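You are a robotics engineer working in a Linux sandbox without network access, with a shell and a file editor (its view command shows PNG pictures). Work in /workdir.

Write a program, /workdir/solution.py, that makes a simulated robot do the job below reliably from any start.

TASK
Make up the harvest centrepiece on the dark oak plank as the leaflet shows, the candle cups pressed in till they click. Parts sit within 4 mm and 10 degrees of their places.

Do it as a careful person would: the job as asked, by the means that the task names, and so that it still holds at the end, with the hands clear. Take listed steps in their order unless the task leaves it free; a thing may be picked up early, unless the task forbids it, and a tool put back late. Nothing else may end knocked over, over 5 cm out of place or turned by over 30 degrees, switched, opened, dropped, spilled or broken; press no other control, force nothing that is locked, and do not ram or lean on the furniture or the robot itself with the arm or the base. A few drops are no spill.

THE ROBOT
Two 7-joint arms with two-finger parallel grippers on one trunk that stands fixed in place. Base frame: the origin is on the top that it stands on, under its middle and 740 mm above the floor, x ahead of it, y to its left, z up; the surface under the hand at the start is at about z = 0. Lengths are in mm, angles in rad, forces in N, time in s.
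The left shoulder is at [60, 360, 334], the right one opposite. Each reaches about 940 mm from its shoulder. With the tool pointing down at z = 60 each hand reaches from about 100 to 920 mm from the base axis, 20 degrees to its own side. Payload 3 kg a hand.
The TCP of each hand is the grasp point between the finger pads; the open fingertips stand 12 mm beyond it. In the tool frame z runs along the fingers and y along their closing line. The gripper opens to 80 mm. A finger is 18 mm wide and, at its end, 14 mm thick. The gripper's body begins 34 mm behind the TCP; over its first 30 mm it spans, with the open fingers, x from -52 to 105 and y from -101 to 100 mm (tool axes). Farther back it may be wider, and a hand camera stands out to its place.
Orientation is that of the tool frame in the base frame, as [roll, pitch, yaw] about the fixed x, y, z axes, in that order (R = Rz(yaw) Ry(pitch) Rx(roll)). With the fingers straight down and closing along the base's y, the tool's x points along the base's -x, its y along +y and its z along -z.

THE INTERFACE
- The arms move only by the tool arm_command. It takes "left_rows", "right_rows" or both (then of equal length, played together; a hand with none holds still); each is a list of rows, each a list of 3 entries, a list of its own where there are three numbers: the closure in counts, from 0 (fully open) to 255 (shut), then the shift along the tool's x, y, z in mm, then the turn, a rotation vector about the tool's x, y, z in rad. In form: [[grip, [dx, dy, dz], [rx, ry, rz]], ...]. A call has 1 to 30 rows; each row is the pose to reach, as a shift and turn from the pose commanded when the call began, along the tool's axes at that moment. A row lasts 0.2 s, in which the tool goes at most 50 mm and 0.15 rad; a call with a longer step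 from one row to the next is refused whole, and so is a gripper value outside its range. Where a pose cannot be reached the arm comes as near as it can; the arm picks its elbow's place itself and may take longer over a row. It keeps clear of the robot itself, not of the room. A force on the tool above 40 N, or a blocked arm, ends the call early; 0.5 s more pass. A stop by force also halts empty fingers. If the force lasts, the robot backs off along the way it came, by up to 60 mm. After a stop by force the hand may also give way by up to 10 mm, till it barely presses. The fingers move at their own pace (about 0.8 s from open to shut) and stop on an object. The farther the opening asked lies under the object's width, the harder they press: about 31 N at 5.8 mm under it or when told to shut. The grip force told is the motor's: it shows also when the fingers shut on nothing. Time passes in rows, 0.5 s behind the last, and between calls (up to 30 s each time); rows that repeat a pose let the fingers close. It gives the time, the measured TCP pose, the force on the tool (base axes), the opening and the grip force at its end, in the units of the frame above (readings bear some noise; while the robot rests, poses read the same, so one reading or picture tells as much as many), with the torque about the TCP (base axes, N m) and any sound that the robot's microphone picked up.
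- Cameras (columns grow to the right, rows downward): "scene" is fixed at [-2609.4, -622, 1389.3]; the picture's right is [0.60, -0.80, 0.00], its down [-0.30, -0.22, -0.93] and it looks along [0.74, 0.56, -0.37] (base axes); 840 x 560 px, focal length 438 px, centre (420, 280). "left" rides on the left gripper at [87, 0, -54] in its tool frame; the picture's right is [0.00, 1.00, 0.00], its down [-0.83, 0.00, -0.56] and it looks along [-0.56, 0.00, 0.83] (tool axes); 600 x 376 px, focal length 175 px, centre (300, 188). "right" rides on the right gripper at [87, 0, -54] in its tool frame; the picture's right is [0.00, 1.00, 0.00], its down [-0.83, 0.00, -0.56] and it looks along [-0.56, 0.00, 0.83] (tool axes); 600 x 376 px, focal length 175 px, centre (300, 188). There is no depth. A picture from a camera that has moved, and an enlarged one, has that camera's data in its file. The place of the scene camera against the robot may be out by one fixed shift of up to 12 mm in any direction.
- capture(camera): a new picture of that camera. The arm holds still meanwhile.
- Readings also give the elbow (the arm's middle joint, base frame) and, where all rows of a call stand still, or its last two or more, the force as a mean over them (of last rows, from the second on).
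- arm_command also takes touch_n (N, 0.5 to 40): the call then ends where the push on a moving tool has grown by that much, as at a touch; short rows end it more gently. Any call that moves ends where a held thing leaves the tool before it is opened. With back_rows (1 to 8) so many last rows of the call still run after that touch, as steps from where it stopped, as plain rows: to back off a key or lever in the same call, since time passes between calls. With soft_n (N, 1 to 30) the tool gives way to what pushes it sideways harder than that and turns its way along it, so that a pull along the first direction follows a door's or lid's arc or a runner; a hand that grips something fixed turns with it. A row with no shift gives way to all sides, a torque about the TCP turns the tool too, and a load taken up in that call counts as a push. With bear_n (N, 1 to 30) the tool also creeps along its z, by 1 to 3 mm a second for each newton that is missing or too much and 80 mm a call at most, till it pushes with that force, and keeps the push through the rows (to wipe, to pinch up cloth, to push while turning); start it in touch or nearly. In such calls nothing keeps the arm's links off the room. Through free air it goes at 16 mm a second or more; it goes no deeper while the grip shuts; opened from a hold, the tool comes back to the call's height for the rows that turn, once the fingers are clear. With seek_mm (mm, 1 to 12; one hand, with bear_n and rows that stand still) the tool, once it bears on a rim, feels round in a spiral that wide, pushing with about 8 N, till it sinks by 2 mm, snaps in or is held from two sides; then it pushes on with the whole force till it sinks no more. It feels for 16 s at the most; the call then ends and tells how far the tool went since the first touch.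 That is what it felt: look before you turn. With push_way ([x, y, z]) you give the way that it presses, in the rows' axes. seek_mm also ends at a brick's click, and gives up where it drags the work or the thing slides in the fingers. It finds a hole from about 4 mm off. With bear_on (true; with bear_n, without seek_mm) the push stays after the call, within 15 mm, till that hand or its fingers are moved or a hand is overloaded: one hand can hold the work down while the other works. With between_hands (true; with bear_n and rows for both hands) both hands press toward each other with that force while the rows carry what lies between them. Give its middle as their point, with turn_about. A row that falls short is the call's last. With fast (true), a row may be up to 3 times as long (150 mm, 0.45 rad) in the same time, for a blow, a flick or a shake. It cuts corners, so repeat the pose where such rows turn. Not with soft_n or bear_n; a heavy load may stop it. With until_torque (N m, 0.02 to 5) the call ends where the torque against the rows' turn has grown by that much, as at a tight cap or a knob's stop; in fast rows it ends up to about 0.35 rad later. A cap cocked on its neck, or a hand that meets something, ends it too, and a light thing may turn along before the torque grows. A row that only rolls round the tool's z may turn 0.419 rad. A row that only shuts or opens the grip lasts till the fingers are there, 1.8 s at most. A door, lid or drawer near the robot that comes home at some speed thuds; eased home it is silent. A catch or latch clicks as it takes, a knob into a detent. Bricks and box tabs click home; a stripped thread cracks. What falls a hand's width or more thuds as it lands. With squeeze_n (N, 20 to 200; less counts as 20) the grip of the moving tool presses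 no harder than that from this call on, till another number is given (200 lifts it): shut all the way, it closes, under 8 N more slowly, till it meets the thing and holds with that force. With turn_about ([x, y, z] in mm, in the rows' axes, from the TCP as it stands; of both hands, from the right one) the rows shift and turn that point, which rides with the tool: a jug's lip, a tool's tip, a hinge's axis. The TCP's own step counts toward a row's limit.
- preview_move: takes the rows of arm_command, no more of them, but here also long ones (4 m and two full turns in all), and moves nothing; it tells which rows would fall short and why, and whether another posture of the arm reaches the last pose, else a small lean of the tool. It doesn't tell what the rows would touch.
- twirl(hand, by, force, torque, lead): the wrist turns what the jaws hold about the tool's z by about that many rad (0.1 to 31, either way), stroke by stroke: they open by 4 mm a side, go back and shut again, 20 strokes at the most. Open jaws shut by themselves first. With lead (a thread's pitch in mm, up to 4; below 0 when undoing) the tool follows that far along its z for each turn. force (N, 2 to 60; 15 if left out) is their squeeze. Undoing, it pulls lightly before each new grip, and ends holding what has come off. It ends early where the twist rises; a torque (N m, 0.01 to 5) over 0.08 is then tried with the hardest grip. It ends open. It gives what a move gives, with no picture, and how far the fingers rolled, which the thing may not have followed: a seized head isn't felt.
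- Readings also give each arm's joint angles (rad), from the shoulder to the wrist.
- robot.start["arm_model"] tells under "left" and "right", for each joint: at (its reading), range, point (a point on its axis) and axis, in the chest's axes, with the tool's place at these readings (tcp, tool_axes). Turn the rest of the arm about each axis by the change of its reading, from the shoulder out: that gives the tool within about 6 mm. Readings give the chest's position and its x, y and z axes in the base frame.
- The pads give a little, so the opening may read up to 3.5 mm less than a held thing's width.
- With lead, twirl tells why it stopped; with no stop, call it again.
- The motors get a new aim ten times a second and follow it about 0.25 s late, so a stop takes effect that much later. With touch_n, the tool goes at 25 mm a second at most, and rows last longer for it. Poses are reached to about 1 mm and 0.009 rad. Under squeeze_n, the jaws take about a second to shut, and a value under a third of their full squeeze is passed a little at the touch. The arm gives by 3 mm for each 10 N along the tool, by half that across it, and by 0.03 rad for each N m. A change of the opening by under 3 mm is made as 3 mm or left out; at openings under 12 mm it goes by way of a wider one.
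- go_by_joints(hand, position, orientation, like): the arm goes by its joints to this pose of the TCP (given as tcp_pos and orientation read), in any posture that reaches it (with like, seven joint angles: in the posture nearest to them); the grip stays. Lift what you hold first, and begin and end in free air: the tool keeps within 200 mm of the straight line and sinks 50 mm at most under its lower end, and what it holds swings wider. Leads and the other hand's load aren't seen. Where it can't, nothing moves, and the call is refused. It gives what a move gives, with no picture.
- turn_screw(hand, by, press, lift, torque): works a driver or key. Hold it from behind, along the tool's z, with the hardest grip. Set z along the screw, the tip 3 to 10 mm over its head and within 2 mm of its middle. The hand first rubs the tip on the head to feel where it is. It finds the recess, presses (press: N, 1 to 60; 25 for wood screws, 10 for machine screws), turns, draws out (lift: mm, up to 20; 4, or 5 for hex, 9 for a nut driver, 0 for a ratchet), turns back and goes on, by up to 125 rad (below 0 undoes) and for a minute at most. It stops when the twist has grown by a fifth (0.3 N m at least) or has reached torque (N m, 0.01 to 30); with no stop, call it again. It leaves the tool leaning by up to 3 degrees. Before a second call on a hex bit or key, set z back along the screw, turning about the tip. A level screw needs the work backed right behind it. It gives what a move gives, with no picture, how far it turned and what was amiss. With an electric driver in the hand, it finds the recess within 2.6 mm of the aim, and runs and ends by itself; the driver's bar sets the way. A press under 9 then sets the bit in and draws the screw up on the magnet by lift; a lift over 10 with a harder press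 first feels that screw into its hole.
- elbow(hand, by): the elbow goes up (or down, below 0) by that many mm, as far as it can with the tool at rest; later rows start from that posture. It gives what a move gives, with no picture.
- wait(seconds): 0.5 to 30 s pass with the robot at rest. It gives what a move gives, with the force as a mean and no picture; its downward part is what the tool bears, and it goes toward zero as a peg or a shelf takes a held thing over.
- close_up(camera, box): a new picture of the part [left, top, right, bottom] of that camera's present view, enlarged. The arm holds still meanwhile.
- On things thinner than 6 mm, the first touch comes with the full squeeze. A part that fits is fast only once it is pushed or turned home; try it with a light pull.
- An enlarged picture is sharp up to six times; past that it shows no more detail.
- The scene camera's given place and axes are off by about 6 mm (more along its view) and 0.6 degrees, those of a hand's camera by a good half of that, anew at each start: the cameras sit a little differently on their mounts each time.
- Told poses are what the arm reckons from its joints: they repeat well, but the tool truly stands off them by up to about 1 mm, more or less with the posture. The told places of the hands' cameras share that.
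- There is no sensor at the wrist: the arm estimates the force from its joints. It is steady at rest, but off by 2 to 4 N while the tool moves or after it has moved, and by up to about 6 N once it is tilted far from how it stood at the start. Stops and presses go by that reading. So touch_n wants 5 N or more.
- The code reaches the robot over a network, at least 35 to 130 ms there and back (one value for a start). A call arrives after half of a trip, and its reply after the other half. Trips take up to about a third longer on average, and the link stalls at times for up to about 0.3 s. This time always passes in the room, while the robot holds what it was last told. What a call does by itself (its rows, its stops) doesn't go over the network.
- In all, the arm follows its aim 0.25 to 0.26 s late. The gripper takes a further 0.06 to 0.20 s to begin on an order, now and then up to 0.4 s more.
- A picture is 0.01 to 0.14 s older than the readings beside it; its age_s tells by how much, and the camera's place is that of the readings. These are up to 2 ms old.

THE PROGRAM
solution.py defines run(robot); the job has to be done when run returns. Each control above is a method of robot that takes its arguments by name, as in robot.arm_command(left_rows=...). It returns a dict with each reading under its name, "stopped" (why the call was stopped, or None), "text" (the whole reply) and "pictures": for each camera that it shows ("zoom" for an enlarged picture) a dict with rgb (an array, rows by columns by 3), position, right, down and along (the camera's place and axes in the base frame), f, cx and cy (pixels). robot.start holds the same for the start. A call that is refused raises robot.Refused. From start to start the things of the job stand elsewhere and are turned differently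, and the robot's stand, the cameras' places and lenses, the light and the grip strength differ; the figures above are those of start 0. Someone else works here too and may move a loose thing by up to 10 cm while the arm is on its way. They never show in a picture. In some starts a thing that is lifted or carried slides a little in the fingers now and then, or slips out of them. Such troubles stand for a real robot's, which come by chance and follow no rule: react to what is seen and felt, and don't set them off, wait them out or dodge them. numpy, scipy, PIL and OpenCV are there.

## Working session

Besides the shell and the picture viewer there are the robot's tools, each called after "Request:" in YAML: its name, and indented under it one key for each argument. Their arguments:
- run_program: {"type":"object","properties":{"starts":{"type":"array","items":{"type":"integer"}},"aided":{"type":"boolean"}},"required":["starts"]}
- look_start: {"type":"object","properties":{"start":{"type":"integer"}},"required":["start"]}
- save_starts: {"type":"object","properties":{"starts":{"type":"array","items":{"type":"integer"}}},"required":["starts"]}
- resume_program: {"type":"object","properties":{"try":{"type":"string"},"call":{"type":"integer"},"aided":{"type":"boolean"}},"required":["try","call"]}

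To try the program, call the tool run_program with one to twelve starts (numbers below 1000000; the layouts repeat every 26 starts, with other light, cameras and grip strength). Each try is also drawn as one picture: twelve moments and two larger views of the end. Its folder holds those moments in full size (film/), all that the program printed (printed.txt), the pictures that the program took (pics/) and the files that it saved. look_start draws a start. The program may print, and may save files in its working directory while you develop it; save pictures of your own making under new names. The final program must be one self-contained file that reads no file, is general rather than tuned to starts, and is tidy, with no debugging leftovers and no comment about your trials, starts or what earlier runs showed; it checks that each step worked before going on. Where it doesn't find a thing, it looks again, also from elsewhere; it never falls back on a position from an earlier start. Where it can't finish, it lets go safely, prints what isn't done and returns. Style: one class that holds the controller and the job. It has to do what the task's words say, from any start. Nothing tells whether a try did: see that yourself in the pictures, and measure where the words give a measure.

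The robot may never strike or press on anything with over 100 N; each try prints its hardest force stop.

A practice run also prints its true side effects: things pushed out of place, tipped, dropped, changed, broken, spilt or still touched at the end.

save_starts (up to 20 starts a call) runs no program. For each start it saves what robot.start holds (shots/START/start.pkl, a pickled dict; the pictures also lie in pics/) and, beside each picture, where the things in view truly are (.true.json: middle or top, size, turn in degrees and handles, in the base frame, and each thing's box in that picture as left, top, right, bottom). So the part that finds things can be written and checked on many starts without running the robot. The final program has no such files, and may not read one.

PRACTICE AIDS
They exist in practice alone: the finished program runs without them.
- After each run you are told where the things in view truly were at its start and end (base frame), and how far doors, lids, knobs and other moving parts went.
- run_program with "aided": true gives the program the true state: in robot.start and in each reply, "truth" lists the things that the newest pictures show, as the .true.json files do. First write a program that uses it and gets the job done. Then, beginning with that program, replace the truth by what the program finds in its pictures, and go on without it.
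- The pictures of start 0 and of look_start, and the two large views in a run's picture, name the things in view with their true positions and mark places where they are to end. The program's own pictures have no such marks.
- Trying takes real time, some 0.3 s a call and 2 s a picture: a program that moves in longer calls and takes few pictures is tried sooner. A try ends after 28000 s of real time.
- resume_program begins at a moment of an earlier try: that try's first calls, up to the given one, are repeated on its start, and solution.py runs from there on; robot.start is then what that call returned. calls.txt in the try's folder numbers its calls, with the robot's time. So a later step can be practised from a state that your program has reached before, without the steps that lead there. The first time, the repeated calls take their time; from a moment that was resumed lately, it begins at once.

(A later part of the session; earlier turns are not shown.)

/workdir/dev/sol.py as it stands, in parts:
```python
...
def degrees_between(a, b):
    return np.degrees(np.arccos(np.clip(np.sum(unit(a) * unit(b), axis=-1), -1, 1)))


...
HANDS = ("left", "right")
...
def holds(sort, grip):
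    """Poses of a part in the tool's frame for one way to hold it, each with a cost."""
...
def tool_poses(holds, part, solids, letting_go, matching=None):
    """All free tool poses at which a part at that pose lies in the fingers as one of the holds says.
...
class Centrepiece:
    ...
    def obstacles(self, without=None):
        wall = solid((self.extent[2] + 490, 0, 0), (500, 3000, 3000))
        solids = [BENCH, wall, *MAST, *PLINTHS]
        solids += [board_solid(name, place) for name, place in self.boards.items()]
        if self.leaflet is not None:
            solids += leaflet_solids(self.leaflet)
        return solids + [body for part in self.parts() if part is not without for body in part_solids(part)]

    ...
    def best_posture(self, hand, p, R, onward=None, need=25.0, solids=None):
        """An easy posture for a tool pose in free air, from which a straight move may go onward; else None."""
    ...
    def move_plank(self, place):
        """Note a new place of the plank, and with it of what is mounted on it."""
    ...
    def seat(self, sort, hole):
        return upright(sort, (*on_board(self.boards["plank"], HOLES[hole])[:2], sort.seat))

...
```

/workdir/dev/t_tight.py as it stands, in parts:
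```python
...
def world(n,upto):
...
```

```bash
cd /workdir && cat src/25_camera.py src/30_vision.py src/32_parts.py dev/dbg.py; cat dev/lg.sh dev/see.py
```

```text
# ---------------------------------------------------------------- pictures and colours

CAMERA_AT = np.array([87.0, 0, -54])
CAMERA_AXES = rot(1, -0.598) @ rot(2, np.pi / 2)
PICTURE = np.array([600.0, 376.0])
CLEAR_VIEW = (108, 0, 492, 240)

# Each colour as margins that must all be positive, in the logs of red/green (a), green/blue (b)
# and green (v), all taken against those of the bench top.
COLOURS = {
    "bench": lambda a, b, v: (0.05 - abs(a), 0.055 - abs(b - 0.01)),
    "wood": lambda a, b, v: (a - 0.06, 0.3 - a, 0.32 - b, b + 0.1, a - b + 0.07),
    "oak": lambda a, b, v: (a - 0.06, 0.22 - a, b + 0.1, a - b - 0.075),
    "paper": lambda a, b, v: (-0.05 - b, b + 0.25, 0.02 - a, a + 0.15),
    "pick": lambda a, b, v: (a - 0.04, 0.22 - a, b - 0.06, 0.3 - b, b - a + 0.015, 1.5 * a - b + 0.05, (v + 1) / 20),
    "stalk": lambda a, b, v: (np.maximum(a + b - 0.2, (-1 - v) / 10), 0.5 - b, a + 0.08, (-0.3 - v) / 10),
    "brass": lambda a, b, v: ((b - 0.3) / 4,
                              np.maximum(np.minimum(a - 0.03 - 0.13 * b, 0.18 + 0.13 * b - 0.1 * v - a), 0.004)),
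    "orange": lambda a, b, v: ((b - 0.33) / 4, a - 0.18, np.maximum(a - 0.25 - 0.08 * b, 0.004)),
    "striped": lambda a, b, v: (b - 0.07, b - a - 0.04, np.maximum(0.06 + 0.12 * b - a, -0.002), a + 0.08),
    "white": lambda a, b, v: (-0.035 - b, b + 0.22, 0.01 - a, a + 0.12, (v + 0.5) / 10),
    "green": lambda a, b, v: (-0.065 - a, a + 0.33, 0.15 - b, (-0.2 - v) / 10),
    "red": lambda a, b, v: ((a - 0.38) / 4, (0.25 - abs(b)) / 3),
    "cream": lambda a, b, v: (0.06 - abs(a - 0.005), 0.075 - abs(b)),
    "tube": lambda a, b, v: ((-0.22 - a) / 3, b + 0.03),
    "heather": lambda a, b, v: (np.maximum(np.minimum(a - 0.1, -0.15 - b), np.minimum(-0.07 - a, 0.012)) / 2,),
}


def camera_on(p, R):
    return SimpleNamespace(p=p + R @ CAMERA_AT, R=R @ CAMERA_AXES, f=174.7, centre=PICTURE / 2)


def remount(view, error):
    """Correct a picture's told camera pose by the error of that camera's mount."""
    p, R = view.told
    view.p, view.R = p + R @ error[:3], R @ turn(error[3:])
    return view


def project(view, points):
    local = (points - view.p) @ view.R
    return view.centre + view.f * local[..., :2] / np.maximum(local[..., 2:], 1.0)


def pixel_size(view, points):
    return (points - view.p) @ view.R[:, 2] / view.f


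def in_clear_view(camera, point, border=0):
    column, row = project(camera, point)
    return bool(CLEAR_VIEW[0] + border < column < CLEAR_VIEW[2] - border and border < row < CLEAR_VIEW[3] - border)


def sample(view, image, points):
    """What an image of this view shows at a grid of points, and where the view covers them."""
    pixels = project(view, points).astype(np.float32)
    seen = ((pixels >= 0) & (pixels <= np.array(image.shape[1::-1]) - 1)).all(-1)
    seen &= (points - view.p) @ view.R[:, 2] > 5
    return cv2.remap(image, pixels, None, cv2.INTER_LINEAR, borderMode=cv2.BORDER_REPLICATE), seen


def grid(xs, ys, z=0.0):
    x, y = np.meshgrid(xs, ys, indexing="ij")
    return np.stack([x, y, np.full(x.shape, float(z))], -1)


def hues(rgb):
    red, green, blue = cv2.split(np.log(cv2.GaussianBlur(rgb.astype(np.float32), (0, 0), 1) + 6))
    return np.array([red - green, green - blue, green])


def smoothness(view):
    """Positive where the picture is plain in some direction, unlike the bench's grain."""
    down, across = np.gradient(cv2.GaussianBlur(view.hues[2], (0, 0), 0.7))
    rough = np.inf
    for angle in np.linspace(0, np.pi, 24, endpoint=False):
        c, s = float(np.cos(angle)), float(np.sin(angle))
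        line = cv2.line(np.zeros((25, 25), np.float32), (round(12 - 12 * c), round(12 - 12 * s)),
                        (round(12 + 12 * c), round(12 + 12 * s)), 1)
        line /= line.sum()
        slope = c * across + s * down
        rough = np.minimum(rough, cv2.filter2D(np.abs(slope - cv2.filter2D(slope, -1, line)), -1, line))
    grain = np.median(rough[likeness(view, "bench") >= min(0, likeness(view, "bench").max())])
    return np.clip(5 * (0.75 - cv2.GaussianBlur(rough, (0, 0), 1.5) / grain), -1, 1)


def likeness(view, colour):
    """From -1 to 1, how much each pixel has that colour."""
    if colour not in view.likeness:
        view.likeness[colour] = np.clip(np.minimum.reduce(COLOURS[colour](*view.hues)) / 0.015, -1, 1)
    return view.likeness[colour]


def fill(image, pixels, value=1):
    outline = cv2.convexHull(np.rint(np.clip(pixels, -4000, 4000) * 16).astype(np.int32))
    return cv2.fillConvexPoly(image, outline, value, cv2.LINE_8, 4)


def silhouette(view, hulls=(), balls=()):
    """The pixels covered by convex sets of points and by balls."""
    image = np.zeros(view.rgb.shape[:2], np.uint8)
    ring = rot(2, np.linspace(0, 2 * np.pi, 16, endpoint=False)) @ X
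    discs = [ball[:3] + ball[3] * ring @ frame_along(unit(ball[:3] - view.p)).T for ball in balls]
    for points in [*hulls, *discs]:
        if (pixel_size(view, points) > 0).mean() > 0.6:
            fill(image, project(view, points))
    return image > 0


def over_bench(view):
    """The pixels that look down on the robot's own bench."""
    rows, columns = np.indices(view.rgb.shape[:2])
    rays = np.dstack([columns - view.centre[0], rows - view.centre[1], view.f + 0 * rows]) @ view.R.T
    x, y, _ = np.moveaxis(view.p + rays * view.p[2] / np.maximum(-rays[..., 2:], 1e-3), -1, 0)
    right, left, depth = view.extent
    return (x < depth - 20) & (right + 10 < y) & (y < left - 10)


def evidence(view, colour, known=(), aloft=False):
    """What each pixel says for or against a thing of that colour, other than the known parts.

    What may hide the thing says little, as the boards may unless it is aloft. So do the leaflet, the robot
    and the room beyond the bench, which share some colours with the parts."""
    like = likeness(view, colour)
    if colour == "cream":
        view.plain = smoothness(view) if view.plain is None else view.plain
        like = np.where(silhouette(view, view.boards), like, np.minimum(like, 0.6 * view.plain))
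    if colour in ("white", "green", "heather"):
        if view.foreign is None:
            view.foreign = silhouette(view, view.furniture, view.robot) | ~over_bench(view)
        like = np.where(view.foreign, np.minimum(like, 0.15 * (colour != "heather")), like)
    if known:
        taken = silhouette(view, [part_points(part.sort, part.tip, part.axis) for part in known])
        like = np.where(taken, np.minimum(like, 0.15), like)
    backdrop = likeness(view, "wood" if colour == "cream" else "bench") > 0
    if aloft:
        backdrop |= likeness(view, "wood") > 0
    like = np.where((like < 0) & ~backdrop, 0.4 * like, like)
    return np.where(silhouette(view, view.screens), 0.15 * like, like)


# ---------------------------------------------------------------- seeing the boards

def climb(score, start, spread, rounds):
    """Maximise a rough function by a cloud of samples that follows the best of them."""
    random = np.random.default_rng(0)
    mean, cover = np.array(start, float), np.diag(np.square(spread, dtype=float))
    weights = np.log(8.5 / np.arange(1, 9))
    weights /= weights.sum()
    for _ in range(rounds):
        steps = random.multivariate_normal(0 * mean, cover, 14)
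        steps = np.vstack([steps, -steps])
        best = steps[np.argsort([-score(mean + step) for step in steps])[:8]]
        mean, cover = mean + weights @ best, 0.45 * cover + 0.55 * (weights * best.T) @ best
    return mean


def overhead(views, maps, points):
    """The mean of what the views' maps show at a grid of points."""
    values, seen = map(np.array, zip(*[sample(view, image, points) for view, image in zip(views, maps)]))
    return ((values * seen).sum(0) / np.maximum(seen.sum(0), min(len(views), 1.5))).astype(np.float32)


def bench_extent(views):
    """How far the bench reaches to the right, to the left and ahead, where the wall is."""
    xs, ys = np.arange(150.0, 850, 5), np.arange(-1000.0, 1000, 5)
    bench = overhead(views, [np.maximum(likeness(view, "bench"), 0) for view in views], grid(xs, ys))
    beyond = np.append(ys[cv2.blur(bench, (3, 1))[xs < 650].mean(0) < 0.15], (-1000, 1000))
    right, left = beyond[beyond < -250].max(), beyond[beyond > 250].min()
    share = bench[:, (right < ys) & (ys < left)].mean(1)
    return right, left, min([*xs[(xs > 670) & (share < 0.15)], 820])


def fit_outline(views, colour, shape, start, spread, rounds=12):
    """The place (x, y, yaw) at which a convex shape covers most of a colour and least of the bench."""
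    maps = [np.maximum(likeness(view, colour), 0) - np.maximum(likeness(view, "bench"), 0.1) for view in views]
    maps = [cv2.resize(image, None, fx=0.5, fy=0.5, interpolation=cv2.INTER_AREA) for image in maps]

    def score(place):
        points = shape(place)
        return sum(image[fill(np.zeros(image.shape, np.uint8), project(view, points) / 2 - 0.25) > 0].sum()
                   for view, image in zip(views, maps))

    place = climb(score, start, (spread, spread, spread / 200), rounds)
    return place, score(place)


def find_board(views, name, xs, ys, others):
    """The place of a board, but for a half turn, apart from the other solids; None if there is none."""
    length, width, height = BOARDS[name]
    points = grid(xs, ys, height)
    top = overhead(views, [likeness(view, "oak" if name == "plank" else "wood") for view in views], points)
    for other in others:
        top[distance_to(other, points * (1, 1, 0.5)) < 4] = -1
    offsets = (xs[1] - xs[0]) * np.arange(-45, 46)
    best, place = 0.0, None
    for yaw in np.linspace(0, np.pi, 60, endpoint=False):
        beyond = distance_to(board_solid(name, (0, 0, yaw)), grid(offsets, offsets, 10))
        inside, around = beyond < 0, (beyond > 4) & (beyond < 24)
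        response = cv2.filter2D(top + 1, -1, inside / inside.sum() - 0.3 * around / around.sum(),
                                borderType=cv2.BORDER_CONSTANT) - 0.7
        if response.max() > best:
            i, j = np.unravel_index(response.argmax(), response.shape)
            best, place = response.max(), (xs[i], ys[j], yaw)
    find_board.last = best  #DBG
    return place and fit_board(views, name, place)


def fit_board(views, name, near):
    return fit_outline(views, "wood", lambda place: corners(board_solid(name, place)), near, 3)[0]


def half_turns(place):
    return place, place + (0, 0, np.pi)


def hole_darkness(views, place):
    """How much darker the plank's top is at its holes than beside them."""
    points = on_board(place, HOLES[:, None] + np.outer((0, -14, 14), X))
    shade = overhead(views, [view.hues[2] - np.abs(view.hues[0]) for view in views], points)
    return (shade[:, 1:].mean(1) - shade[:, 0]).mean()


def candle_redness(views, place):
    points = on_board(place, CANDLE_SOCKETS[1:, None] + np.outer(np.linspace(35, 95, 7), Z))
    return overhead(views, [likeness(view, "red") for view in views], points).mean()


def find_leaflet(views):
    return max((fit_outline(views, "paper", lambda at: on_board(at, LEAFLET_CORNERS), (530, y, 0), 30)
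                for y in (-150, 0, 150)), key=lambda found: found[1])[0]


def find_hole(view, guess, radius, reach):
    """The pixel of the middle of a dark, round hole in a level top near the guess; else None."""
    step = 0.25
    offsets = np.arange(-reach - radius - 3, reach + radius + 3, step)
    points = grid(offsets, offsets) + guess
    patch, seen = sample(view, view.rgb[..., 0].astype(np.float32), points)
    if seen.mean() < 0.5:
        return None
    patch = cv2.GaussianBlur(patch, (0, 0), 1.2)
    width = int(2 * (radius + 2.5) / step) | 1
    shade = patch / np.maximum(cv2.morphologyEx(patch, cv2.MORPH_CLOSE, np.ones((width, width))), 1)
    best = None
    for level in (0.6, 0.72):
        outlines, _ = cv2.findContours((shade < level).astype(np.uint8), cv2.RETR_EXTERNAL, cv2.CHAIN_APPROX_NONE)
        for outline in outlines:
            columns, rows = outline[:, 0].T
            if len(rows) < 30 or not seen[rows, columns].all():
                continue
            rim = (points[rows, columns] - guess)[:, :2]
            middle = np.linalg.lstsq(np.column_stack([2 * rim, np.ones(len(rim))]), (rim ** 2).sum(1), rcond=None)[0][:2]
            radii = norm(rim - middle, axis=1)
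            if abs(radii.mean() - radius) < 0.9 and radii.std() < 0.3 and norm(middle) < reach:
                best, reach = guess + (*middle, 0), norm(middle)
                view.last_radius = radii.mean(), radii.std()  #DBG
        if best is not None:
            return project(view, best)
    return None


def hole_misses(sightings, place):
    """By how many mm the sighted holes miss those of a plank at that place."""
    holes = on_board(place, HOLES)
    return np.concatenate([(project(view, holes[k]) - pixel) * pixel_size(view, holes[k])
                           for view, k, pixel in sightings])


# ---------------------------------------------------------------- seeing the parts

def directions(count):
    k = np.arange(count)
    height = 1 - 2 * k / (count - 1)
    return np.column_stack([np.sqrt(1 - height ** 2) * np.cos(2.39996 * k),
                            np.sqrt(1 - height ** 2) * np.sin(2.39996 * k), height])


def matcher(sort, views, near, detail, known=(), floor=-np.inf):
    """A function that tells how many mm² of the pictures speak for a part's pose, and how many it covers.

    What is below the floor sticks in a hole and doesn't show."""
    layers, aloft = [], near[2] > 55
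    for view in views:
        scale = min(1.0, pixel_size(view, near) / detail)
        maps = {colour: cv2.resize(evidence(view, colour, known, aloft), None, fx=scale, fy=scale,
                                   interpolation=cv2.INTER_AREA) for colour in dict(sort.pieces)}
        layers.append((view, scale, [maps[colour] for colour, _ in sort.pieces], (pixel_size(view, near) / scale) ** 2))
    weights = [{"pick": 3, "stalk": 1.5, "heather": 0.4 * (near[2] < 80)}.get(colour, 1) for colour, _ in sort.pieces]

    def match(tip, axis):
        points = np.maximum(part_points(sort, tip, axis), (-np.inf, -np.inf, floor))
        total = covered = 0.0
        for view, scale, maps, area in layers:
            pixels = (project(view, points) + 0.5) * scale - 0.5
            left, top, wide, high = cv2.boundingRect(pixels.astype(np.float32))
            window = np.s_[max(top, 0):max(top + high + 1, 0), max(left, 0):max(left + wide + 1, 0)]
            label = np.zeros(maps[0][window].shape, np.uint8)
            if not label.size:
                continue
            pixels -= max(left, 0), max(top, 0)
            for k in range(len(maps))[::1 if axis @ (view.p - near) > 0 else -1]:
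                fill(label, pixels[sort.spans[k]], k + 1)
            for k, image in enumerate(maps):
                inside = image[window][label == k + 1]
                total += weights[k] * area * inside.sum()
                covered += weights[k] * area * inside.size
        return total / len(views), covered / len(views)

    return match


def showing(views, point):
    return [view for view in views if sample(view, view.hues[0], point[None, None])[1].all()]


def agreement(part, views, floor):
    """From -1 to 1, how well the pictures show a part at its noted pose."""
    if not views:
        return 0.0
    total, covered = matcher(part.sort, views, middle_of(part), 0.8, floor=floor)(part.tip, part.axis)
    return total / max(covered, 1)


def tip_shows(view, part):
    """Whether a picture shows a part's tip where its pose has it."""
    like = cv2.blur(likeness(view, part.sort.pieces[0][0]), (5, 5))
    values, seen = sample(view, like, part.tip + np.outer(np.arange(2, 12), part.axis)[None])
    return seen.all() and values.mean() > -0.4


def offset_in(view, part):
    """How far to the side of its noted pose one picture shows a part, and how well it fits there."""
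    match = matcher(part.sort, [view], middle_of(part), 0.7, floor=socket_level(part))
    across = frame_along(unit(middle_of(part) - view.p))[:, :2]
    aside = across @ climb(lambda x: match(part.tip + across @ x, part.axis)[0] - 5 * norm(x), (0, 0), (6, 6), 8)
    total, covered = match(part.tip + aside, part.axis)
    return norm(aside), total / max(covered, 1)


def refine(sort, match, middle, axis, spread, rounds, doubt=lambda tip, axis: 0):
    """The best pose near a guess; doubt(tip, axis) weighs against unlikely poses."""
    frame, lever = frame_along(axis), sort.length / 3

    def pose(x):
        along = unit(frame @ (x[3], x[4], lever))
        return middle + x[:3] - sort.middle * along, along

    tip, axis = pose(climb(lambda x: match(*pose(x))[0] - doubt(*pose(x)), np.zeros(5), [spread] * 5, rounds))
    total, covered = match(tip, axis)
    return SimpleNamespace(sort=sort, tip=tip, axis=axis, score=total - doubt(tip, axis), fit=total / max(covered, 1))


def find_pose(sort, views, near, detail=0.4, known=()):
    """How a loose part lies, from pictures of it from several sides."""
    def doubt(tip, axis):
        lowest = part_points(sort, tip, axis)[:, 2].min()
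        return 30 * max(-2 - lowest, lowest - 60, 0) + 8 * min(abs(lowest), 4)

    rough = matcher(sort, views, near, max(detail, 1.0), known)
    found = [SimpleNamespace(sort=sort, tip=near - sort.middle * Z, axis=Z, score=-np.inf)]
    for count, spread in ((100, 6), (350, 3)):
        middle, axes = middle_of(found[0]), directions(count)
        scores = np.array([rough(middle - sort.middle * axis, axis)[0] for axis in axes])
        for _ in range(4):
            axis = axes[scores.argmax()]
            scores[degrees_between(axes, axis) < 45] = -np.inf
            found += [refine(sort, rough, middle, way * axis, spread, 8, doubt) for way in (1, -1)]
        found.sort(key=lambda part: -part.score)
    fine = matcher(sort, views, near, detail, known)
    rival = next((part for part in found if degrees_between(part.axis, found[0].axis) > 30), found[0])
    return max((refine(sort, fine, middle_of(part), part.axis, 1.5, 12, doubt) for part in (found[0], rival)),
               key=lambda part: part.score)


def spot(sort, views, xs, ys, known):
    """Places where the pictures agree on a patch of the part's colour, the clearest first."""
    colour, profile = next(piece for piece in sort.pieces if piece[1][-1][0] > sort.middle)
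    radius = max(r for _, r in profile) / (xs[1] - xs[0])
    maps = [np.maximum(evidence(view, colour, known), 0) for view in views]
    levels = np.arange(8, 76, 9)
    votes = [overhead(views, maps, grid(xs, ys, z)) for z in levels]
    votes = np.array([cv2.GaussianBlur(vote, (0, 0), 0.5 * radius) - cv2.GaussianBlur(vote, (0, 0), 2.5 * radius)
                      for vote in votes])
    places = []
    while len(places) < 3 and votes.max() > 0.15:
        k, i, j = np.unravel_index(votes.argmax(), votes.shape)
        places.append(np.array([xs[i], ys[j], levels[k]], float))
        spot.last = getattr(spot, "last", [])[:len(places) - 1] + [votes.max()]  #DBG
        votes[:, norm(grid(xs - xs[i], ys - ys[j]), axis=-1) < 28] = 0
    return places


import os; os.environ["OPENBLAS_NUM_THREADS"]="1"
import sys, time, pickle
import numpy as np
np.set_printoptions(precision=2, suppress=True, linewidth=200)
_T0 = time.time(); _N = [0]
def dbg(*a):
    print("[%4d]" % (time.time() - _T0), *[round(float(v), 2) if isinstance(v, (float, np.floating)) else v for v in a], file=open("log.txt", "a"), flush=True)
def dump(name, obj):
    _N[0] += 1
    pickle.dump(obj, open("d%03d_%s.pkl" % (_N[0], name), "wb"))
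    return _N[0]
def slim(views):
    from types import SimpleNamespace
    return [SimpleNamespace(**{**vars(v), 'hues': None, 'likeness': {}, 'plain': None, 'foreign': None, 'tint': (hues(v.rgb) - v.hues)[:, :1, :1].copy()}) for v in views]
def show(b):
    return 'NONE' if not b else '%s%.0f/l%s/a%.0f/s%.0f/h%.1f/o%.0f' % (b.hand[0].upper(), b.cost, ','.join('%.0f' % degrees_between(m.R[:, 2], -Z) for m in b.moves), np.degrees(np.arctan2(b.hold.axis[0], -b.hold.axis[2])), np.degrees(np.arcsin(b.hold.axis[1])), b.hold.cost, b.moves[0].opening - b.hold.width) + "/w%.0f" % b.hold.width
# compact log: lg.sh RUN_START
python3 - "$@" <<'PY'
import sys,re
f='/workdir/runs/%s/log.txt'%sys.argv[1].replace('_','_start'); out=[]; lo=int(sys.argv[2]) if len(sys.argv)>2 else 0; hi=int(sys.argv[3]) if len(sys.argv)>3 else 1e9
skip=('socket','spot','anchor [','aligned','calib') if len(sys.argv)<5 else ()
for l in open(f):
    if not re.match(r'\[ *\d+\]',l): continue
    t=int(l[1:l.index(']')]); s=re.sub(r' +',' ',l[l.index(']')+1:].strip()).replace('[ ','[').replace(' ]',']')
    if not lo<=t<=hi or s.startswith(skip): continue
    s=re.sub(r'stopped in row (\d+) \(\w+ hand\): the force on the tool changed.*got','TOUCH',s)
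    if s.startswith('push'):
        m=re.match(r'push (\S+) \[(\S+) (\S+) (\S+)\]',s); x='%.1f/%.0f'%(float(m[1]),float(m[4]))+('(%.0f)'%((float(m[2])**2+float(m[3])**2)**.5) if abs(float(m[2]))+abs(float(m[3]))>4 else '')+('!' if 'True' in s else '')
        if out[-1].startswith(' push'): out[-1]+=' '+x
        else: out.append(' push '+x)
    elif out and out[-1].startswith(' push') and s.startswith('shift') and ('TOUCH None' in s or 'None snap' in s): out[-1]+=' T'*('TOUCH' in s)
    else: out.append(('%d '%t if s[:4] in('====','SETB','stoc') else '')+(s[:s.index('[')] if s.startswith('over') else s[:170]))
print('\n'.join(out))
PY
from off import *
def rehydrate(vs):
    for v in vs: v.hues=hues(v.rgb)-v.tint; v.likeness={}; v.foreign=None; v.extent=getattr(v,"extent",(-740,740,740)); v.screens=getattr(v,"screens",[])
    return vs
def get(run,n):
    return pickle.load(open(glob.glob('/workdir/runs/%s/d%03d_*.pkl'%(run.replace('_','_start'),n))[0],'rb'))
if __name__=='__main__':
    L=[]
    for a in sys.argv[2:]:
        run,ns=a.split(':')
        for n in ns.split(','):
            if n[0]=='p':
                f=sorted(glob.glob('/workdir/runs/%s/pics/*zoom.png'%run.replace('_','_start')),key=lambda f:int(f.split('/')[-1].split('_')[0]))[int(n[1:])-1]; L.append(label(cv2.imread(f)[::-1,::-1,::-1].copy(),run+n))
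            else:
                o=get(run,int(n))
                if isinstance(o,list): L+=[v.rgb[::-1,::-1] for v in o]
                else: L+=[label(draw(v,o[1],False)[::-1,::-1].copy(),'%s d%s'%(run,n)) for v in o[0]]
    s=float(sys.argv[1]); save(tile(L,int(2.9/s),s))
```

```bash
cd /workdir && sh dev/lg.sh 025_36 | awk '/===== white/{f=1} f' | cut -c1-190 | head -150
```

```text
2312 ===== white gourd 5 t 1279.7 cpu 545.14
examine white gourd [284.71 -628.41 19.94] [-1.33 -1.33 0.43] tilt 135.75 fit 0.85 24
shove left [274.85 -205.11 26.] [-14.25 40.57 0.]
SHORT left [-14.25 40.57 0.] [1.45 -3.27 1.9] own 465.72 other 106.29 94.0 plinth 60.0 mast 60.0 joint 0.64
shoved [-12.65 37.81 1.8] [3.3 -9.4 -0.4]
2351 ===== white gourd 5 t 1321.3 cpu 548.36
2372 stock 25
extent (np.float64(-730.0), np.float64(525.0), np.float64(780.0))
examine white gourd [284.75 -628.47 19.81] [-0.79 -1.01 0.12] tilt 136.38 fit 0.85 26
direct 0 NONE
stopover 0 R25/l41,34/a-96/s0/h0.1/o18/w46
direct 1 NONE
stopover 1 R26/l55,28/a-88/s20/h0.8/o18/w46
direct 2 NONE
stopover 2 R25/l57,18/a-80/s0/h0.6/o18/w6
check 100 0.23 0.87
shut 41.8 17.1 [-0.34 -0.13 -0.47] [-0.32 2.29 3.01]
laid [584.89 -359.22 5.62] 61.79 [2. 0. 2.]
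2476 ===== white gourd 5 t 1426.5 cpu 578.89
examine white gourd [584.33 -331.23 21.86] [-0.58 -3.52 -0.66] tilt 56.21 fit 0.74 27
direct 0 NONE
stopover 0 R23/l0,6/a-56/s0/h0.0/o18/w46
direct 1 NONE
stopover 1 R24/l2,3/a-56/s20/h0.8/o18/w46
check 104 0.08 0.73
shut 41.4 17.0 [0.07 -0.07 0.24] [0.16 1.35 2.87]
laid [496.4 -435.66 5.4] 61.79 [-0.9 1.4 4.2]
2592 ===== white gourd 5 t 1506.8 cpu 609.4
examine white gourd [524.94 -434.35 21.89] [-2.96 1.15 -0.41] tilt 55.24 fit 0.73 28
direct 0 NONE
stopover 0 R23/l1,6/a-56/s0/h0.0/o18/w46
direct 1 NONE
stopover 1 R24/l4,11/a-48/s20/h0.8/o18/w46
check 108 0.95 0.73
shut 41.1 17.2 [0.56 -0.05 0.01] [-0.53 0.19 3.73]
laid [489.88 -620.91 5.47] 61.73 [-0.1 0.7 3.8]
2695 ===== white gourd 5 t 1587.9 cpu 644.84
examine white gourd [513.44 -605.08 21.42] [1.34 -6.48 -0.98] tilt 54.71 fit 0.8 29
direct 0 NONE
stopover 0 R24/l1,6/a-56/s0/h0.0/o18/w46
direct 1 NONE
stopover 1 R25/l4,9/a56/s20/h0.8/o18/w46
check 112 0.52 0.83
shut 41.1 18.0 [-0.04 0.58 -0.02] [0.02 -0.01 4.83]
shift right [-0. -0. -10.] TOUCH None [-0.9 0.9 4.]
laid [380.62 98.99 4.87] 61.73 [-0.9 0.9 4.]
2800 ===== white gourd 5 t 1669.3 cpu 681.65
examine white gourd [362.29 117.8 21.01] [3.89 -3.5 -0.79] tilt 55.46 fit 0.8 30
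direct 0 NONE
stopover 0 L23/l9,2/a64/s0/h0.0/o18/w46
direct 1 NONE
stopover 1 L24/l9,3/a56/s20/h0.8/o18/w46
check 116 0.25 0.87
shut 40.7 17.6 [-0.09 0.2 -0.01] [0.06 -1.46 2.4]
laid [545.72 324.84 5.09] 61.59 [0.6 1.1 0.2]
2922 ===== white gourd 5 t 1766.2 cpu 714.81
examine white gourd [525.87 344.93 20.95] [2.47 -2.07 -1.15] tilt 55.17 fit 0.77 31
direct 0 NONE
stopover 0 L24/l1,6/a56/s0/h0.0/o18/w46
direct 1 NONE
stopover 1 L24/l3,3/a56/s-20/h0.8/o18/w46
check 120 0.41 0.87
shut 40.7 18.1 [0.23 -0.43 0.05] [-0.15 0.96 1.36]
shift left [0. 0. 30.] stopped in row 6 (left hand): the held thing left the tool; the commanded pose is now the measured one None [0.6 1.6 2.4]
2999 SETBACK the white gourd is not in the fingers
2999 ===== white gourd 5 t 1836.4 cpu 746.99
3018 stock 32
extent (np.float64(-730.0), np.float64(525.0), np.float64(780.0))
examine white gourd [529.68 341.66 20.96] [1.37 -1.18 -1.86] tilt 55.58 fit 0.55 33
direct 0 NONE
stopover 0 L23/l0,6/a56/s0/h0.0/o18/w46
direct 1 NONE
stopover 1 L24/l5,11/a48/s-20/h0.8/o18/w46
check 134 0.47 0.87
shut 40.7 17.6 [0.22 -0.16 0.14] [-0.43 1.01 2.51]
laid [635.84 339.24 4.64] 61.67 [-0.7 1.6 0.3]
3132 ===== white gourd 5 t 1959.2 cpu 793.66
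examine white gourd [615.84 359.75 21.29] [2.34 -1.65 -0.31] tilt 56.47 fit 0.79 34
direct 0 NONE
stopover 0 L24/l0,10/a56/s0/h0.0/o18/w46
direct 1 NONE
stopover 1 L25/l5,20/a48/s-20/h0.8/o18/w46
check 138 0.32 0.87
shut 40.7 17.9 [0.26 -0.05 0.41] [-0.03 2.7 1.16]
laid [354.68 279.6 5.45] 61.7 [0.1 0.1 1.8]
3227 ===== white gourd 5 t 2043.8 cpu 827.73
examine white gourd [373.6 299.63 20.8] [-3.4 -2.17 -1.6] tilt 55.68 fit 0.77 35
direct 0 NONE
stopover 0 L25/l11,16/a48/s0/h0.0/o18/w46
direct 1 NONE
stopover 1 L25/l14,24/a-40/s-20/h1.0/o18/w46
check 142 0.51 0.81
shut 40.3 17.2 [0.1 0.57 -0.] [-0.73 0.83 0.36]
laid [384.52 369.5 5.32] 61.63 [0.1 1. 2.1]
3316 ===== white gourd 5 t 2125.4 cpu 861.86
examine white gourd [405.36 388.29 21.45] [-1.34 -3.51 -0.85] tilt 55.09 fit 0.76 36
direct 0 NONE
stopover 0 L25/l23,30/a32/s0/h0.0/o18/w46
direct 1 NONE
stopover 1 L25/l23,26/a-32/s20/h0.8/o18/w46
check 146 0.89 0.71
shut 40.7 18.4 [-0.06 -0.09 -0.25] [-0.17 -0.21 1.9]
laid [285.93 375.05 6.04] 61.68 [-0.2 -0.8 1.3]
END 2212.4 cpu 900.08 [237.33 -99.1 0.34]
```

```bash
cd /workdir && ls runs/025_start36 | head -20; cat dev/t_tight.py dev/t_mount.py dev/t_slide.py; sed -n 1,40p dev/t_plan.py
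```

```text
calls.txt
d001_survey.pkl
d002_examine.pkl
d003_hold.pkl
d004_examine.pkl
d005_hold.pkl
d006_examine.pkl
d007_hold.pkl
d008_examine.pkl
d009_hold.pkl
d010_verify.pkl
d011_examine.pkl
d012_examine.pkl
d013_hold.pkl
d014_verify.pkl
d015_examine.pkl
d016_hold.pkl
d017_verify.pkl
d018_examine.pkl
d019_hold.pkl
from t_mount import *
def world(n,upto):
    c=mock(); c.extent=(-700,560,742 if n==7 else 780)
    for nm in list(BOARDS)+['leaflet']:
        m=re.search(nm+r' (-?\d+) (-?\d+).*\| (-?\d+) ',T[n])
        if not m: continue
        x,y,a=map(float,m.groups()); a=np.radians(a)
        if nm=='leaflet': a+=np.pi/2; c.leaflet=np.array([x-96*np.cos(a),y-96*np.sin(a),a])
        else: c.boards[nm]=np.array([x,y,a])
    for s,h in sum(STEPS,[]):
        if h==upto: return c,s
        c.placed[s.name,h]=c.seat(s,h)
def terms(c,hand,q):
    S=c.obstacles(); other=c.arm_balls(OTHER[hand]); links, other = link_balls(hand, q), other[other[:, 3] > 7]
    trunk, arm = links[..., :9, :], links[..., 6:, :]; tool = carried(np.vstack([PALM,finger_balls(52)]), *joint_frames(hand, q)[-1])
    return np.array([clearance(arm,S),clearance(links[..., 6:15, :], MAST, 90) - 28, clearance(tool, MAST) - 5, clearance(tool, KEEP_OUT),
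            gap_between(arm, other) - 32, gap_between(tool, other[2:]) - 20, gap_between(links[..., 19:, :], trunk) - 10, gap_between(tool, trunk[..., 2:, :]) - 20,
            gap_between(tool, links[..., 15:19, :]) + 15, 300 * (q[..., 1] + 1.05)])
N='arm-S arm-mast tool-mast keep arm-oth tool-oth wr-trunk tool-trunk tool-fore q2'.split()
def go(a):
    n,h=a; c,s=world(n,h); seat=c.seat(s,h); out=['== %d %s'%(n,seat.tip)]
    for g in s.grips[:2]:
        H=holds(s,g); w=tool_poses(H,seat,c.obstacles(),True); r=[]
        ok=np.flatnonzero(clearance(carried(np.vstack([PALM,finger_balls(52)]),w.p,w.R),KEEP_OUT)>-8); out.append('%d %d'%(len(w.p),len(ok)))
        for k in ok[::max(1,len(ok)//400)]:
            for hand in HANDS:
                q=postures(hand,w.p[k],w.R[k])
                if len(q):
                    G=terms(c,hand,q); sc=np.minimum(G.min(0),25)-awkwardness(q); b=sc.argmax(); hd=H[w.number[k]]
                    r.append((sc[b],hand,'a%.0f s%.0f yaw%.0f gap %.0f %s awk %.1f risk %.1f'%(np.degrees(np.arctan2(hd.axis[0],-hd.axis[2])),np.degrees(np.arcsin(hd.axis[1])),np.degrees(np.arctan2(w.R[k][1,0],w.R[k][0,0])),G[:,b].min(),N[G[:,b].argmin()],awkwardness(q[b]),w.risk[k])+str(q[b])))
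        for hand in HANDS: out+=[x[1][0]+' '+x[2] for x in sorted([x for x in r if x[1]==hand],reverse=True)[:3]]
    return '\n'.join(out)
if __name__=='__main__':
    for r in Pool(2).map(go,[(10,5),(11,5),(22,8),(2,5)]): print(r)
from t_plan import *
import re
T=open('/workdir/truths.txt').read().split('-- ')[1:]
def one(n):
    c=mock(); c.extent=(-700,560,742 if n==7 else 780)
    for nm in list(BOARDS)+['leaflet']:
        m=re.search(nm+r' (-?\d+) (-?\d+).*\| (-?\d+) ',T[n])
        if not m: continue
        x,y,a=map(float,m.groups()); a=np.radians(a)
        if nm=='leaflet': a+=np.pi/2; c.leaflet=np.array([x-96*np.cos(a),y-96*np.sin(a),a])
        else: c.boards[nm]=np.array([x,y,a])
    o='%2d %s'%(n,c.boards['plank'].round(1))
    for s,h in sum(STEPS,[]):
        seat=c.seat(s,h); H=holds(s,s.grips[0]); p=c.choose(H,tool_poses(H,seat,c.obstacles(),True)); c.placed[s.name,h]=seat
        if cost_of(p)>3: o+=' %s%d:%s'%(s.name[:3],h,show(p))
    return o
if __name__=='__main__':
    for r in Pool(2).map(one,range(26)): print(r)
from t_tight import *
def go(a):
    n,h=a; c,s=world(n,h); m=c.plan_slide(); o='%d %s'%(n,m and (m.hand,round(m.cost,1),m.push.round()))
    if m:
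        c.move_plank(c.boards['plank']+(m.push-7*unit(m.push))); H=holds(s,s.grips[0]); o+=show(c.choose(H,tool_poses(H,c.seat(s,h),c.obstacles(),True)))
    return o
if __name__=='__main__':
    for r in Pool(2).map(go,[(10,5),(11,5),(22,8),(2,5),(6,5)]): print(r)
from off import *
import sol
from multiprocessing import Pool
sol.dbg=lambda *a:None
FITS=pickle.load(open('fits_all.pkl','rb'))
def mock():
    st={}
    for h in HANDS:
        p,R=joint_frames(h,REST)[-1]; st.update({h+'_tcp_pos':p,h+'_orientation':roll_pitch_yaw(R),h+'_joint angles':REST,h+'_opening':80.})
    return Centrepiece(SimpleNamespace(start=st))
def desc(b): return 'NONE' if not b else '%s%.0f/l%.0f/a%.0f'%(b.hand[0].upper(),b.cost,degrees_between(b.moves[0].R[:,2],-Z),np.degrees(np.arctan2(b.hold.axis[0],-b.hold.axis[2])))
def one(f):
    d=load(f); c=mock(); c.boards=d['B']; c.leaflet=d['leaflet']; c.extent=(*bench_extent(d["S"])[:2],742 if "33" in f else 780)
    c.loose=[SimpleNamespace(sort=SORTS[p.sort.name],tip=p.tip,axis=p.axis) for p,g,_ in FITS if g==f]+[upright(s,t) for s,t in zip((TALL,SHORT,SHORT),on_board(c.boards['candle block'],CANDLE_SOCKETS))]
    o=f[5:7]; t0=time.time()
    for s,h in sum(STEPS,[]):
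        seat=c.seat(s,h); part=min([p for p in c.loose if p.sort is s],key=lambda p:norm(p.tip-seat.tip))
        t1=time.time(); g=c.plan_grasp(part,h)
        if not g or not g.direct or g.cost>9: o+=' %s%.0f:%s%s(%.0fs)'%(s.name[:3],degrees_between(part.axis,Z),'' if not g or g.direct else '>',show(g),time.time()-t1)
        c.loose=[p for p in c.loose if p is not part]; c.placed[s.name,h]=seat
    return o+' %.0fs'%(time.time()-t0)
if __name__=='__main__':
    for r in Pool(2).map(one,sorted(glob.glob('data_*.pkl'))): print(r)
```

```bash
cd /workdir && ls runs/025_start36/ | grep -v pkl; ls runs/025_start36/film; cat truths.txt | head -40
```

```text
calls.txt
film
film.png
log.txt
pics
printed.txt
solution.py
00_0s.png
01_40s.png
02_132s.png
03_265s.png
04_365s.png
05_504s.png
06_722s.png
07_1009s.png
08_1339s.png
09_1650s.png
10_1932s.png
11_2212s.png
-- 0 [-2609.4, -622.0, 1389.3]
   candle cup 441 292 21 | 42 42 42 | 160 0 
   candle cup 455 -78 21 | 42 42 42 | -109 0 
   centrepiece leaflet 643 -32 133 | 420 193 265 | -94 0 
   gourd block 325 -435 17 | 224 144 34 | -90 0 
   green gourd 222 -129 27 | 45 47 69 | -79 133 
   heather posy 460 -427 14 | 36 36 124 | 9 82 
   heather posy 474 -296 14 | 36 36 124 | -122 82 
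   oak plank 310 -100 23 | 340 120 45 | -90 0 
   orange gourd 456 -191 28 | 47 47 57 | 14 0 
   short candle 283 193 63 | 21 21 110 | -104 0 
   short candle 301 265 63 | 21 21 110 | -104 0 
   striped gourd 282 -611 31 | 46 46 62 | -96 0 
   tall candle 319 338 83 | 21 21 150 | -104 0 
   white gourd 207 -531 30 | 47 46 60 | 167 0 
-- 1 [-2511.9, -574.7, 1549.1]
   candle block 325 230 17 | 216 130 34 | -90 0 
   centrepiece leaflet 630 -54 133 | 420 193 265 | -90 0 
   gourd block 325 -435 17 | 224 144 34 | -90 0 
   green gourd 302 -571 29 | 45 47 69 | -169 147 
   heather posy 204 -454 14 | 36 36 124 | -20 82 
   heather posy 552 -407 14 | 36 36 124 | -52 82 
   oak plank 292 -54 23 | 340 120 45 | -147 0 
   short candle 360 155 63 | 21 21 110 | -90 0 
   short candle 360 230 63 | 21 21 110 | -90 0 
   striped gourd 429 -250 31 | 46 46 62 | -22 0 
   tall candle 360 305 83 | 21 21 150 | -90 0 
   white gourd 438 -447 30 | 47 46 60 | -67 0 
-- 2 [-2682.9, 163.8, 1231.6]
   candle block 351 571 17 | 216 130 34 | -78 0 
   candle cup 232 577 21 | 42 42 42 | -169 0 
   candle cup 243 679 21 | 42 42 42 | -38 0 
   candle cup 471 468 21 | 42 42 42 | -127 0 
   centrepiece leaflet 631 153 133 | 420 193 265 | -89 0 
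   gourd block 325 -135 17 | 224 144 34 | -90 0 
   green gourd 182 -67 29 | 45 47 69 | 6 145 
   heather posy 104 -63 14 | 36 36 124 | 2 82 
   heather posy 438 23 14 | 36 36 124 | 54 82 
   oak plank 296 224 23 | 340 120 45 | -90 0 
   orange gourd 186 215 28 | 47 47 57 | -61 0 
```

View /workdir/runs/025_start36/film.png

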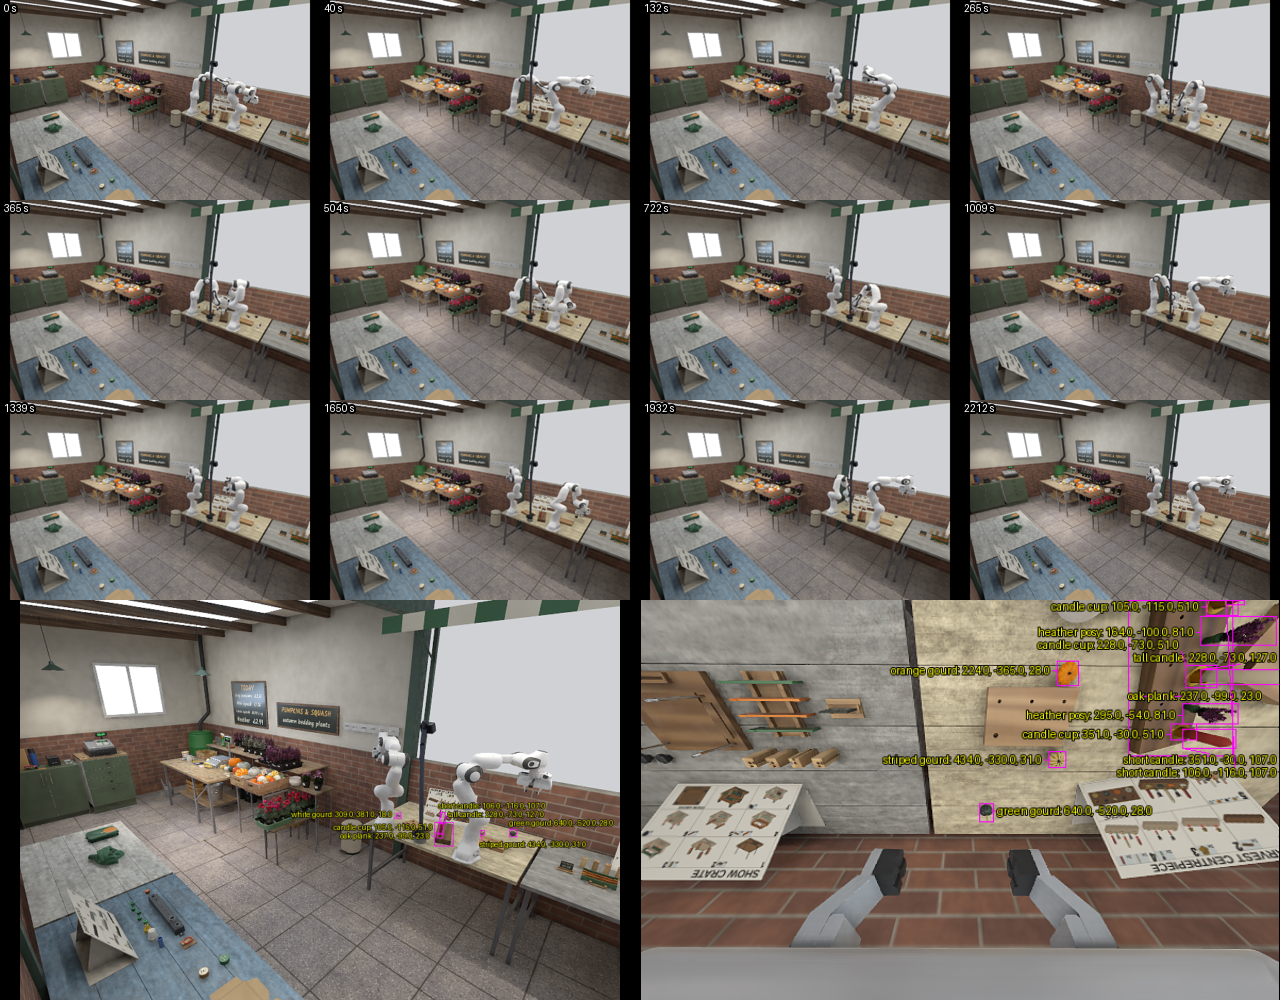

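```bash
cd /workdir && awk '/^-- 10 /{f=1} /^-- 11 /{f=0} f' truths.txt; grep -n "oak plank" truths.txt | cut -c1-70; grep -n "calib\|anchor" runs/025_start36/log.txt | tail -5 | cut -c1-250; grep calib runs/025_start36/log.txt
```

```text
-- 10 [-2343.5, -935.4, 1042.6]
   candle cup 359 50 21 | 42 42 42 | 105 0 
   centrepiece leaflet 585 14 133 | 420 193 265 | -78 0 
   gourd block 325 -435 17 | 224 144 34 | -90 0 
   green gourd 640 -520 28 | 45 47 69 | -134 142 
   heather posy 391 -633 14 | 36 36 124 | 148 82 
   heather posy 576 -406 14 | 36 36 124 | -57 82 
   oak plank 248 -129 23 | 340 120 45 | 19 0 
   short candle 206 52 63 | 21 21 110 | -108 0 
   striped gourd 434 -330 31 | 46 46 62 | 117 0 
   tall candle 252 195 83 | 21 21 150 | -108 0 
   white gourd 281 -628 23 | 47 46 60 | 55 137 
9:   oak plank 310 -100 23 | 340 120 45 | -90 0 
23:   oak plank 292 -54 23 | 340 120 45 | -147 0 
39:   oak plank 296 224 23 | 340 120 45 | -90 0 
54:   oak plank 324 -87 23 | 340 120 45 | -89 0 
68:   oak plank 309 193 23 | 340 120 45 | -134 0 
82:   oak plank 291 160 23 | 340 120 45 | -148 0 
97:   oak plank 306 195 23 | 340 120 45 | -90 0 
112:   oak plank 260 -50 23 | 340 120 45 | -90 0 
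128:   oak plank 386 -29 23 | 340 120 45 | -94 0 
145:   oak plank 329 157 23 | 340 120 45 | -91 0 
158:   oak plank 248 -129 23 | 340 120 45 | 19 0 
172:   oak plank 266 161 23 | 340 120 45 | -83 0 
186:   oak plank 182 165 23 | 340 120 45 | 3 0 
202:   oak plank 306 97 23 | 340 120 45 | -91 0 
217:   oak plank 345 101 23 | 340 120 45 | -80 0 
234:   oak plank 314 170 23 | 340 120 45 | -89 0 
248:   oak plank 239 98 23 | 340 120 45 | 78 0 
262:   oak plank 310 100 23 | 340 120 45 | -90 0 
277:   oak plank 321 130 23 | 340 120 45 | -86 0 
293:   oak plank 259 180 23 | 340 120 45 | 91 0 
308:   oak plank 250 205 23 | 340 120 45 | 7 0 
323:   oak plank 258 -21 23 | 340 120 45 | 85 0 
338:   oak plank 246 105 23 | 340 120 45 | 165 0 
354:   oak plank 269 -200 23 | 340 120 45 | 104 0 
369:   oak plank 332 126 23 | 340 120 45 | -90 0 
383:   oak plank 286 -39 23 | 340 120 45 | -172 0 
208:[2144]   anchor [(73, [5]), (74, [])] [-0.1  -0.65] 0.16 [ 0.05  0.29 -0.35  0.    0.    0.  ] max 0.13
218:[2270]   anchor [(79, []), (80, [7, 8])] [ 0.12 -0.61] -0.23 [ 0.   -0.    0.   -0.06  0.27 -0.01] max 0.12
223:[2311]   anchor [(82, []), (83, [5, 6, 7, 8])] [0.23 0.43] 0.08 [ 0.    0.   -0.   -0.1  -0.19  0.07] max 0.27
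233:[2373]   anchor [(87, []), (88, [6, 8]), (89, []), (90, []), (91, []), (92, [5, 6, 7, 8]), (93, [6, 7, 8]), (94, [8]), (95, [6, 7, 8]), (96, [5, 6, 7])] [ 1.33 -0.49] -0.03 [ 0.    0.    0.   -0.67  0.44 -0.36  0.    0.    0.   -0.    0.   -0.   
298:[3020]   anchor [(121, [7, 8]), (122, [6, 8]), (123, []), (124, []), (125, []), (126, [5, 6, 7, 8]), (127, [6, 7, 8]), (128, [8]), (129, [6, 7, 8]), (130, [5, 6])] [ 1.64 -0.02] 0.11 [-0.27  1.34 -0.19 -0.67  0.27 -0.81  0.   -0.    0.   -0.   -0
[  43] calib 8 69 0.31 [ 248.53 -129.43    0.34] [-1.39  3.79  2.57] [ 0.2   2.58 -0.32]
```

```bash
cd /workdir/dev && cat > t_36.py <<'EOF'
from t_tight import *
c,s=world(10,5); c.extent=(-730,525,780)
for place in ([248.5,-129.4,.34],[237.3,-99.1,.34]):
    c.move_plank(np.array(place)); seat=c.seat(s,5); print(seat.tip)
    for g in s.grips[:2]:
        H=holds(s,g); w=tool_poses(H,seat,c.obstacles(),True)
        seen=set()
        for k in np.argsort(w.risk):
            if w.twin[k] in seen: continue
            seen.add(w.twin[k]); hd=H[w.number[k]]
            for hand in HANDS:
                if w.cost[hand][k]>30: continue
                m=c.best_posture(hand,w.p[k]+w.up[k],w.R[k],-w.up[k],5,w.solids)
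                if m and m.cost<12: print(hand,'a%.0f s%.0f yaw%.0f lean %.0f toward %.0f cost %.1f risk %.1f'%(np.degrees(np.arctan2(hd.axis[0],-hd.axis[2])),np.degrees(np.arcsin(hd.axis[1])),np.degrees(np.arctan2(w.R[k][1,0],w.R[k][0,0])),degrees_between(w.R[k][:,2],-Z),np.degrees(np.arctan2(-w.R[k][1,2],-w.R[k][0,2])),m.cost,w.risk[k]),m.q)
        print(len(seen),'twins')
EOF
python3 t_36.py | head -80
```

```text
[ 140.66 -199.37   23.  ]
30 twins
0 twins
[ 129.46 -169.07   23.  ]
62 twins
0 twins
```

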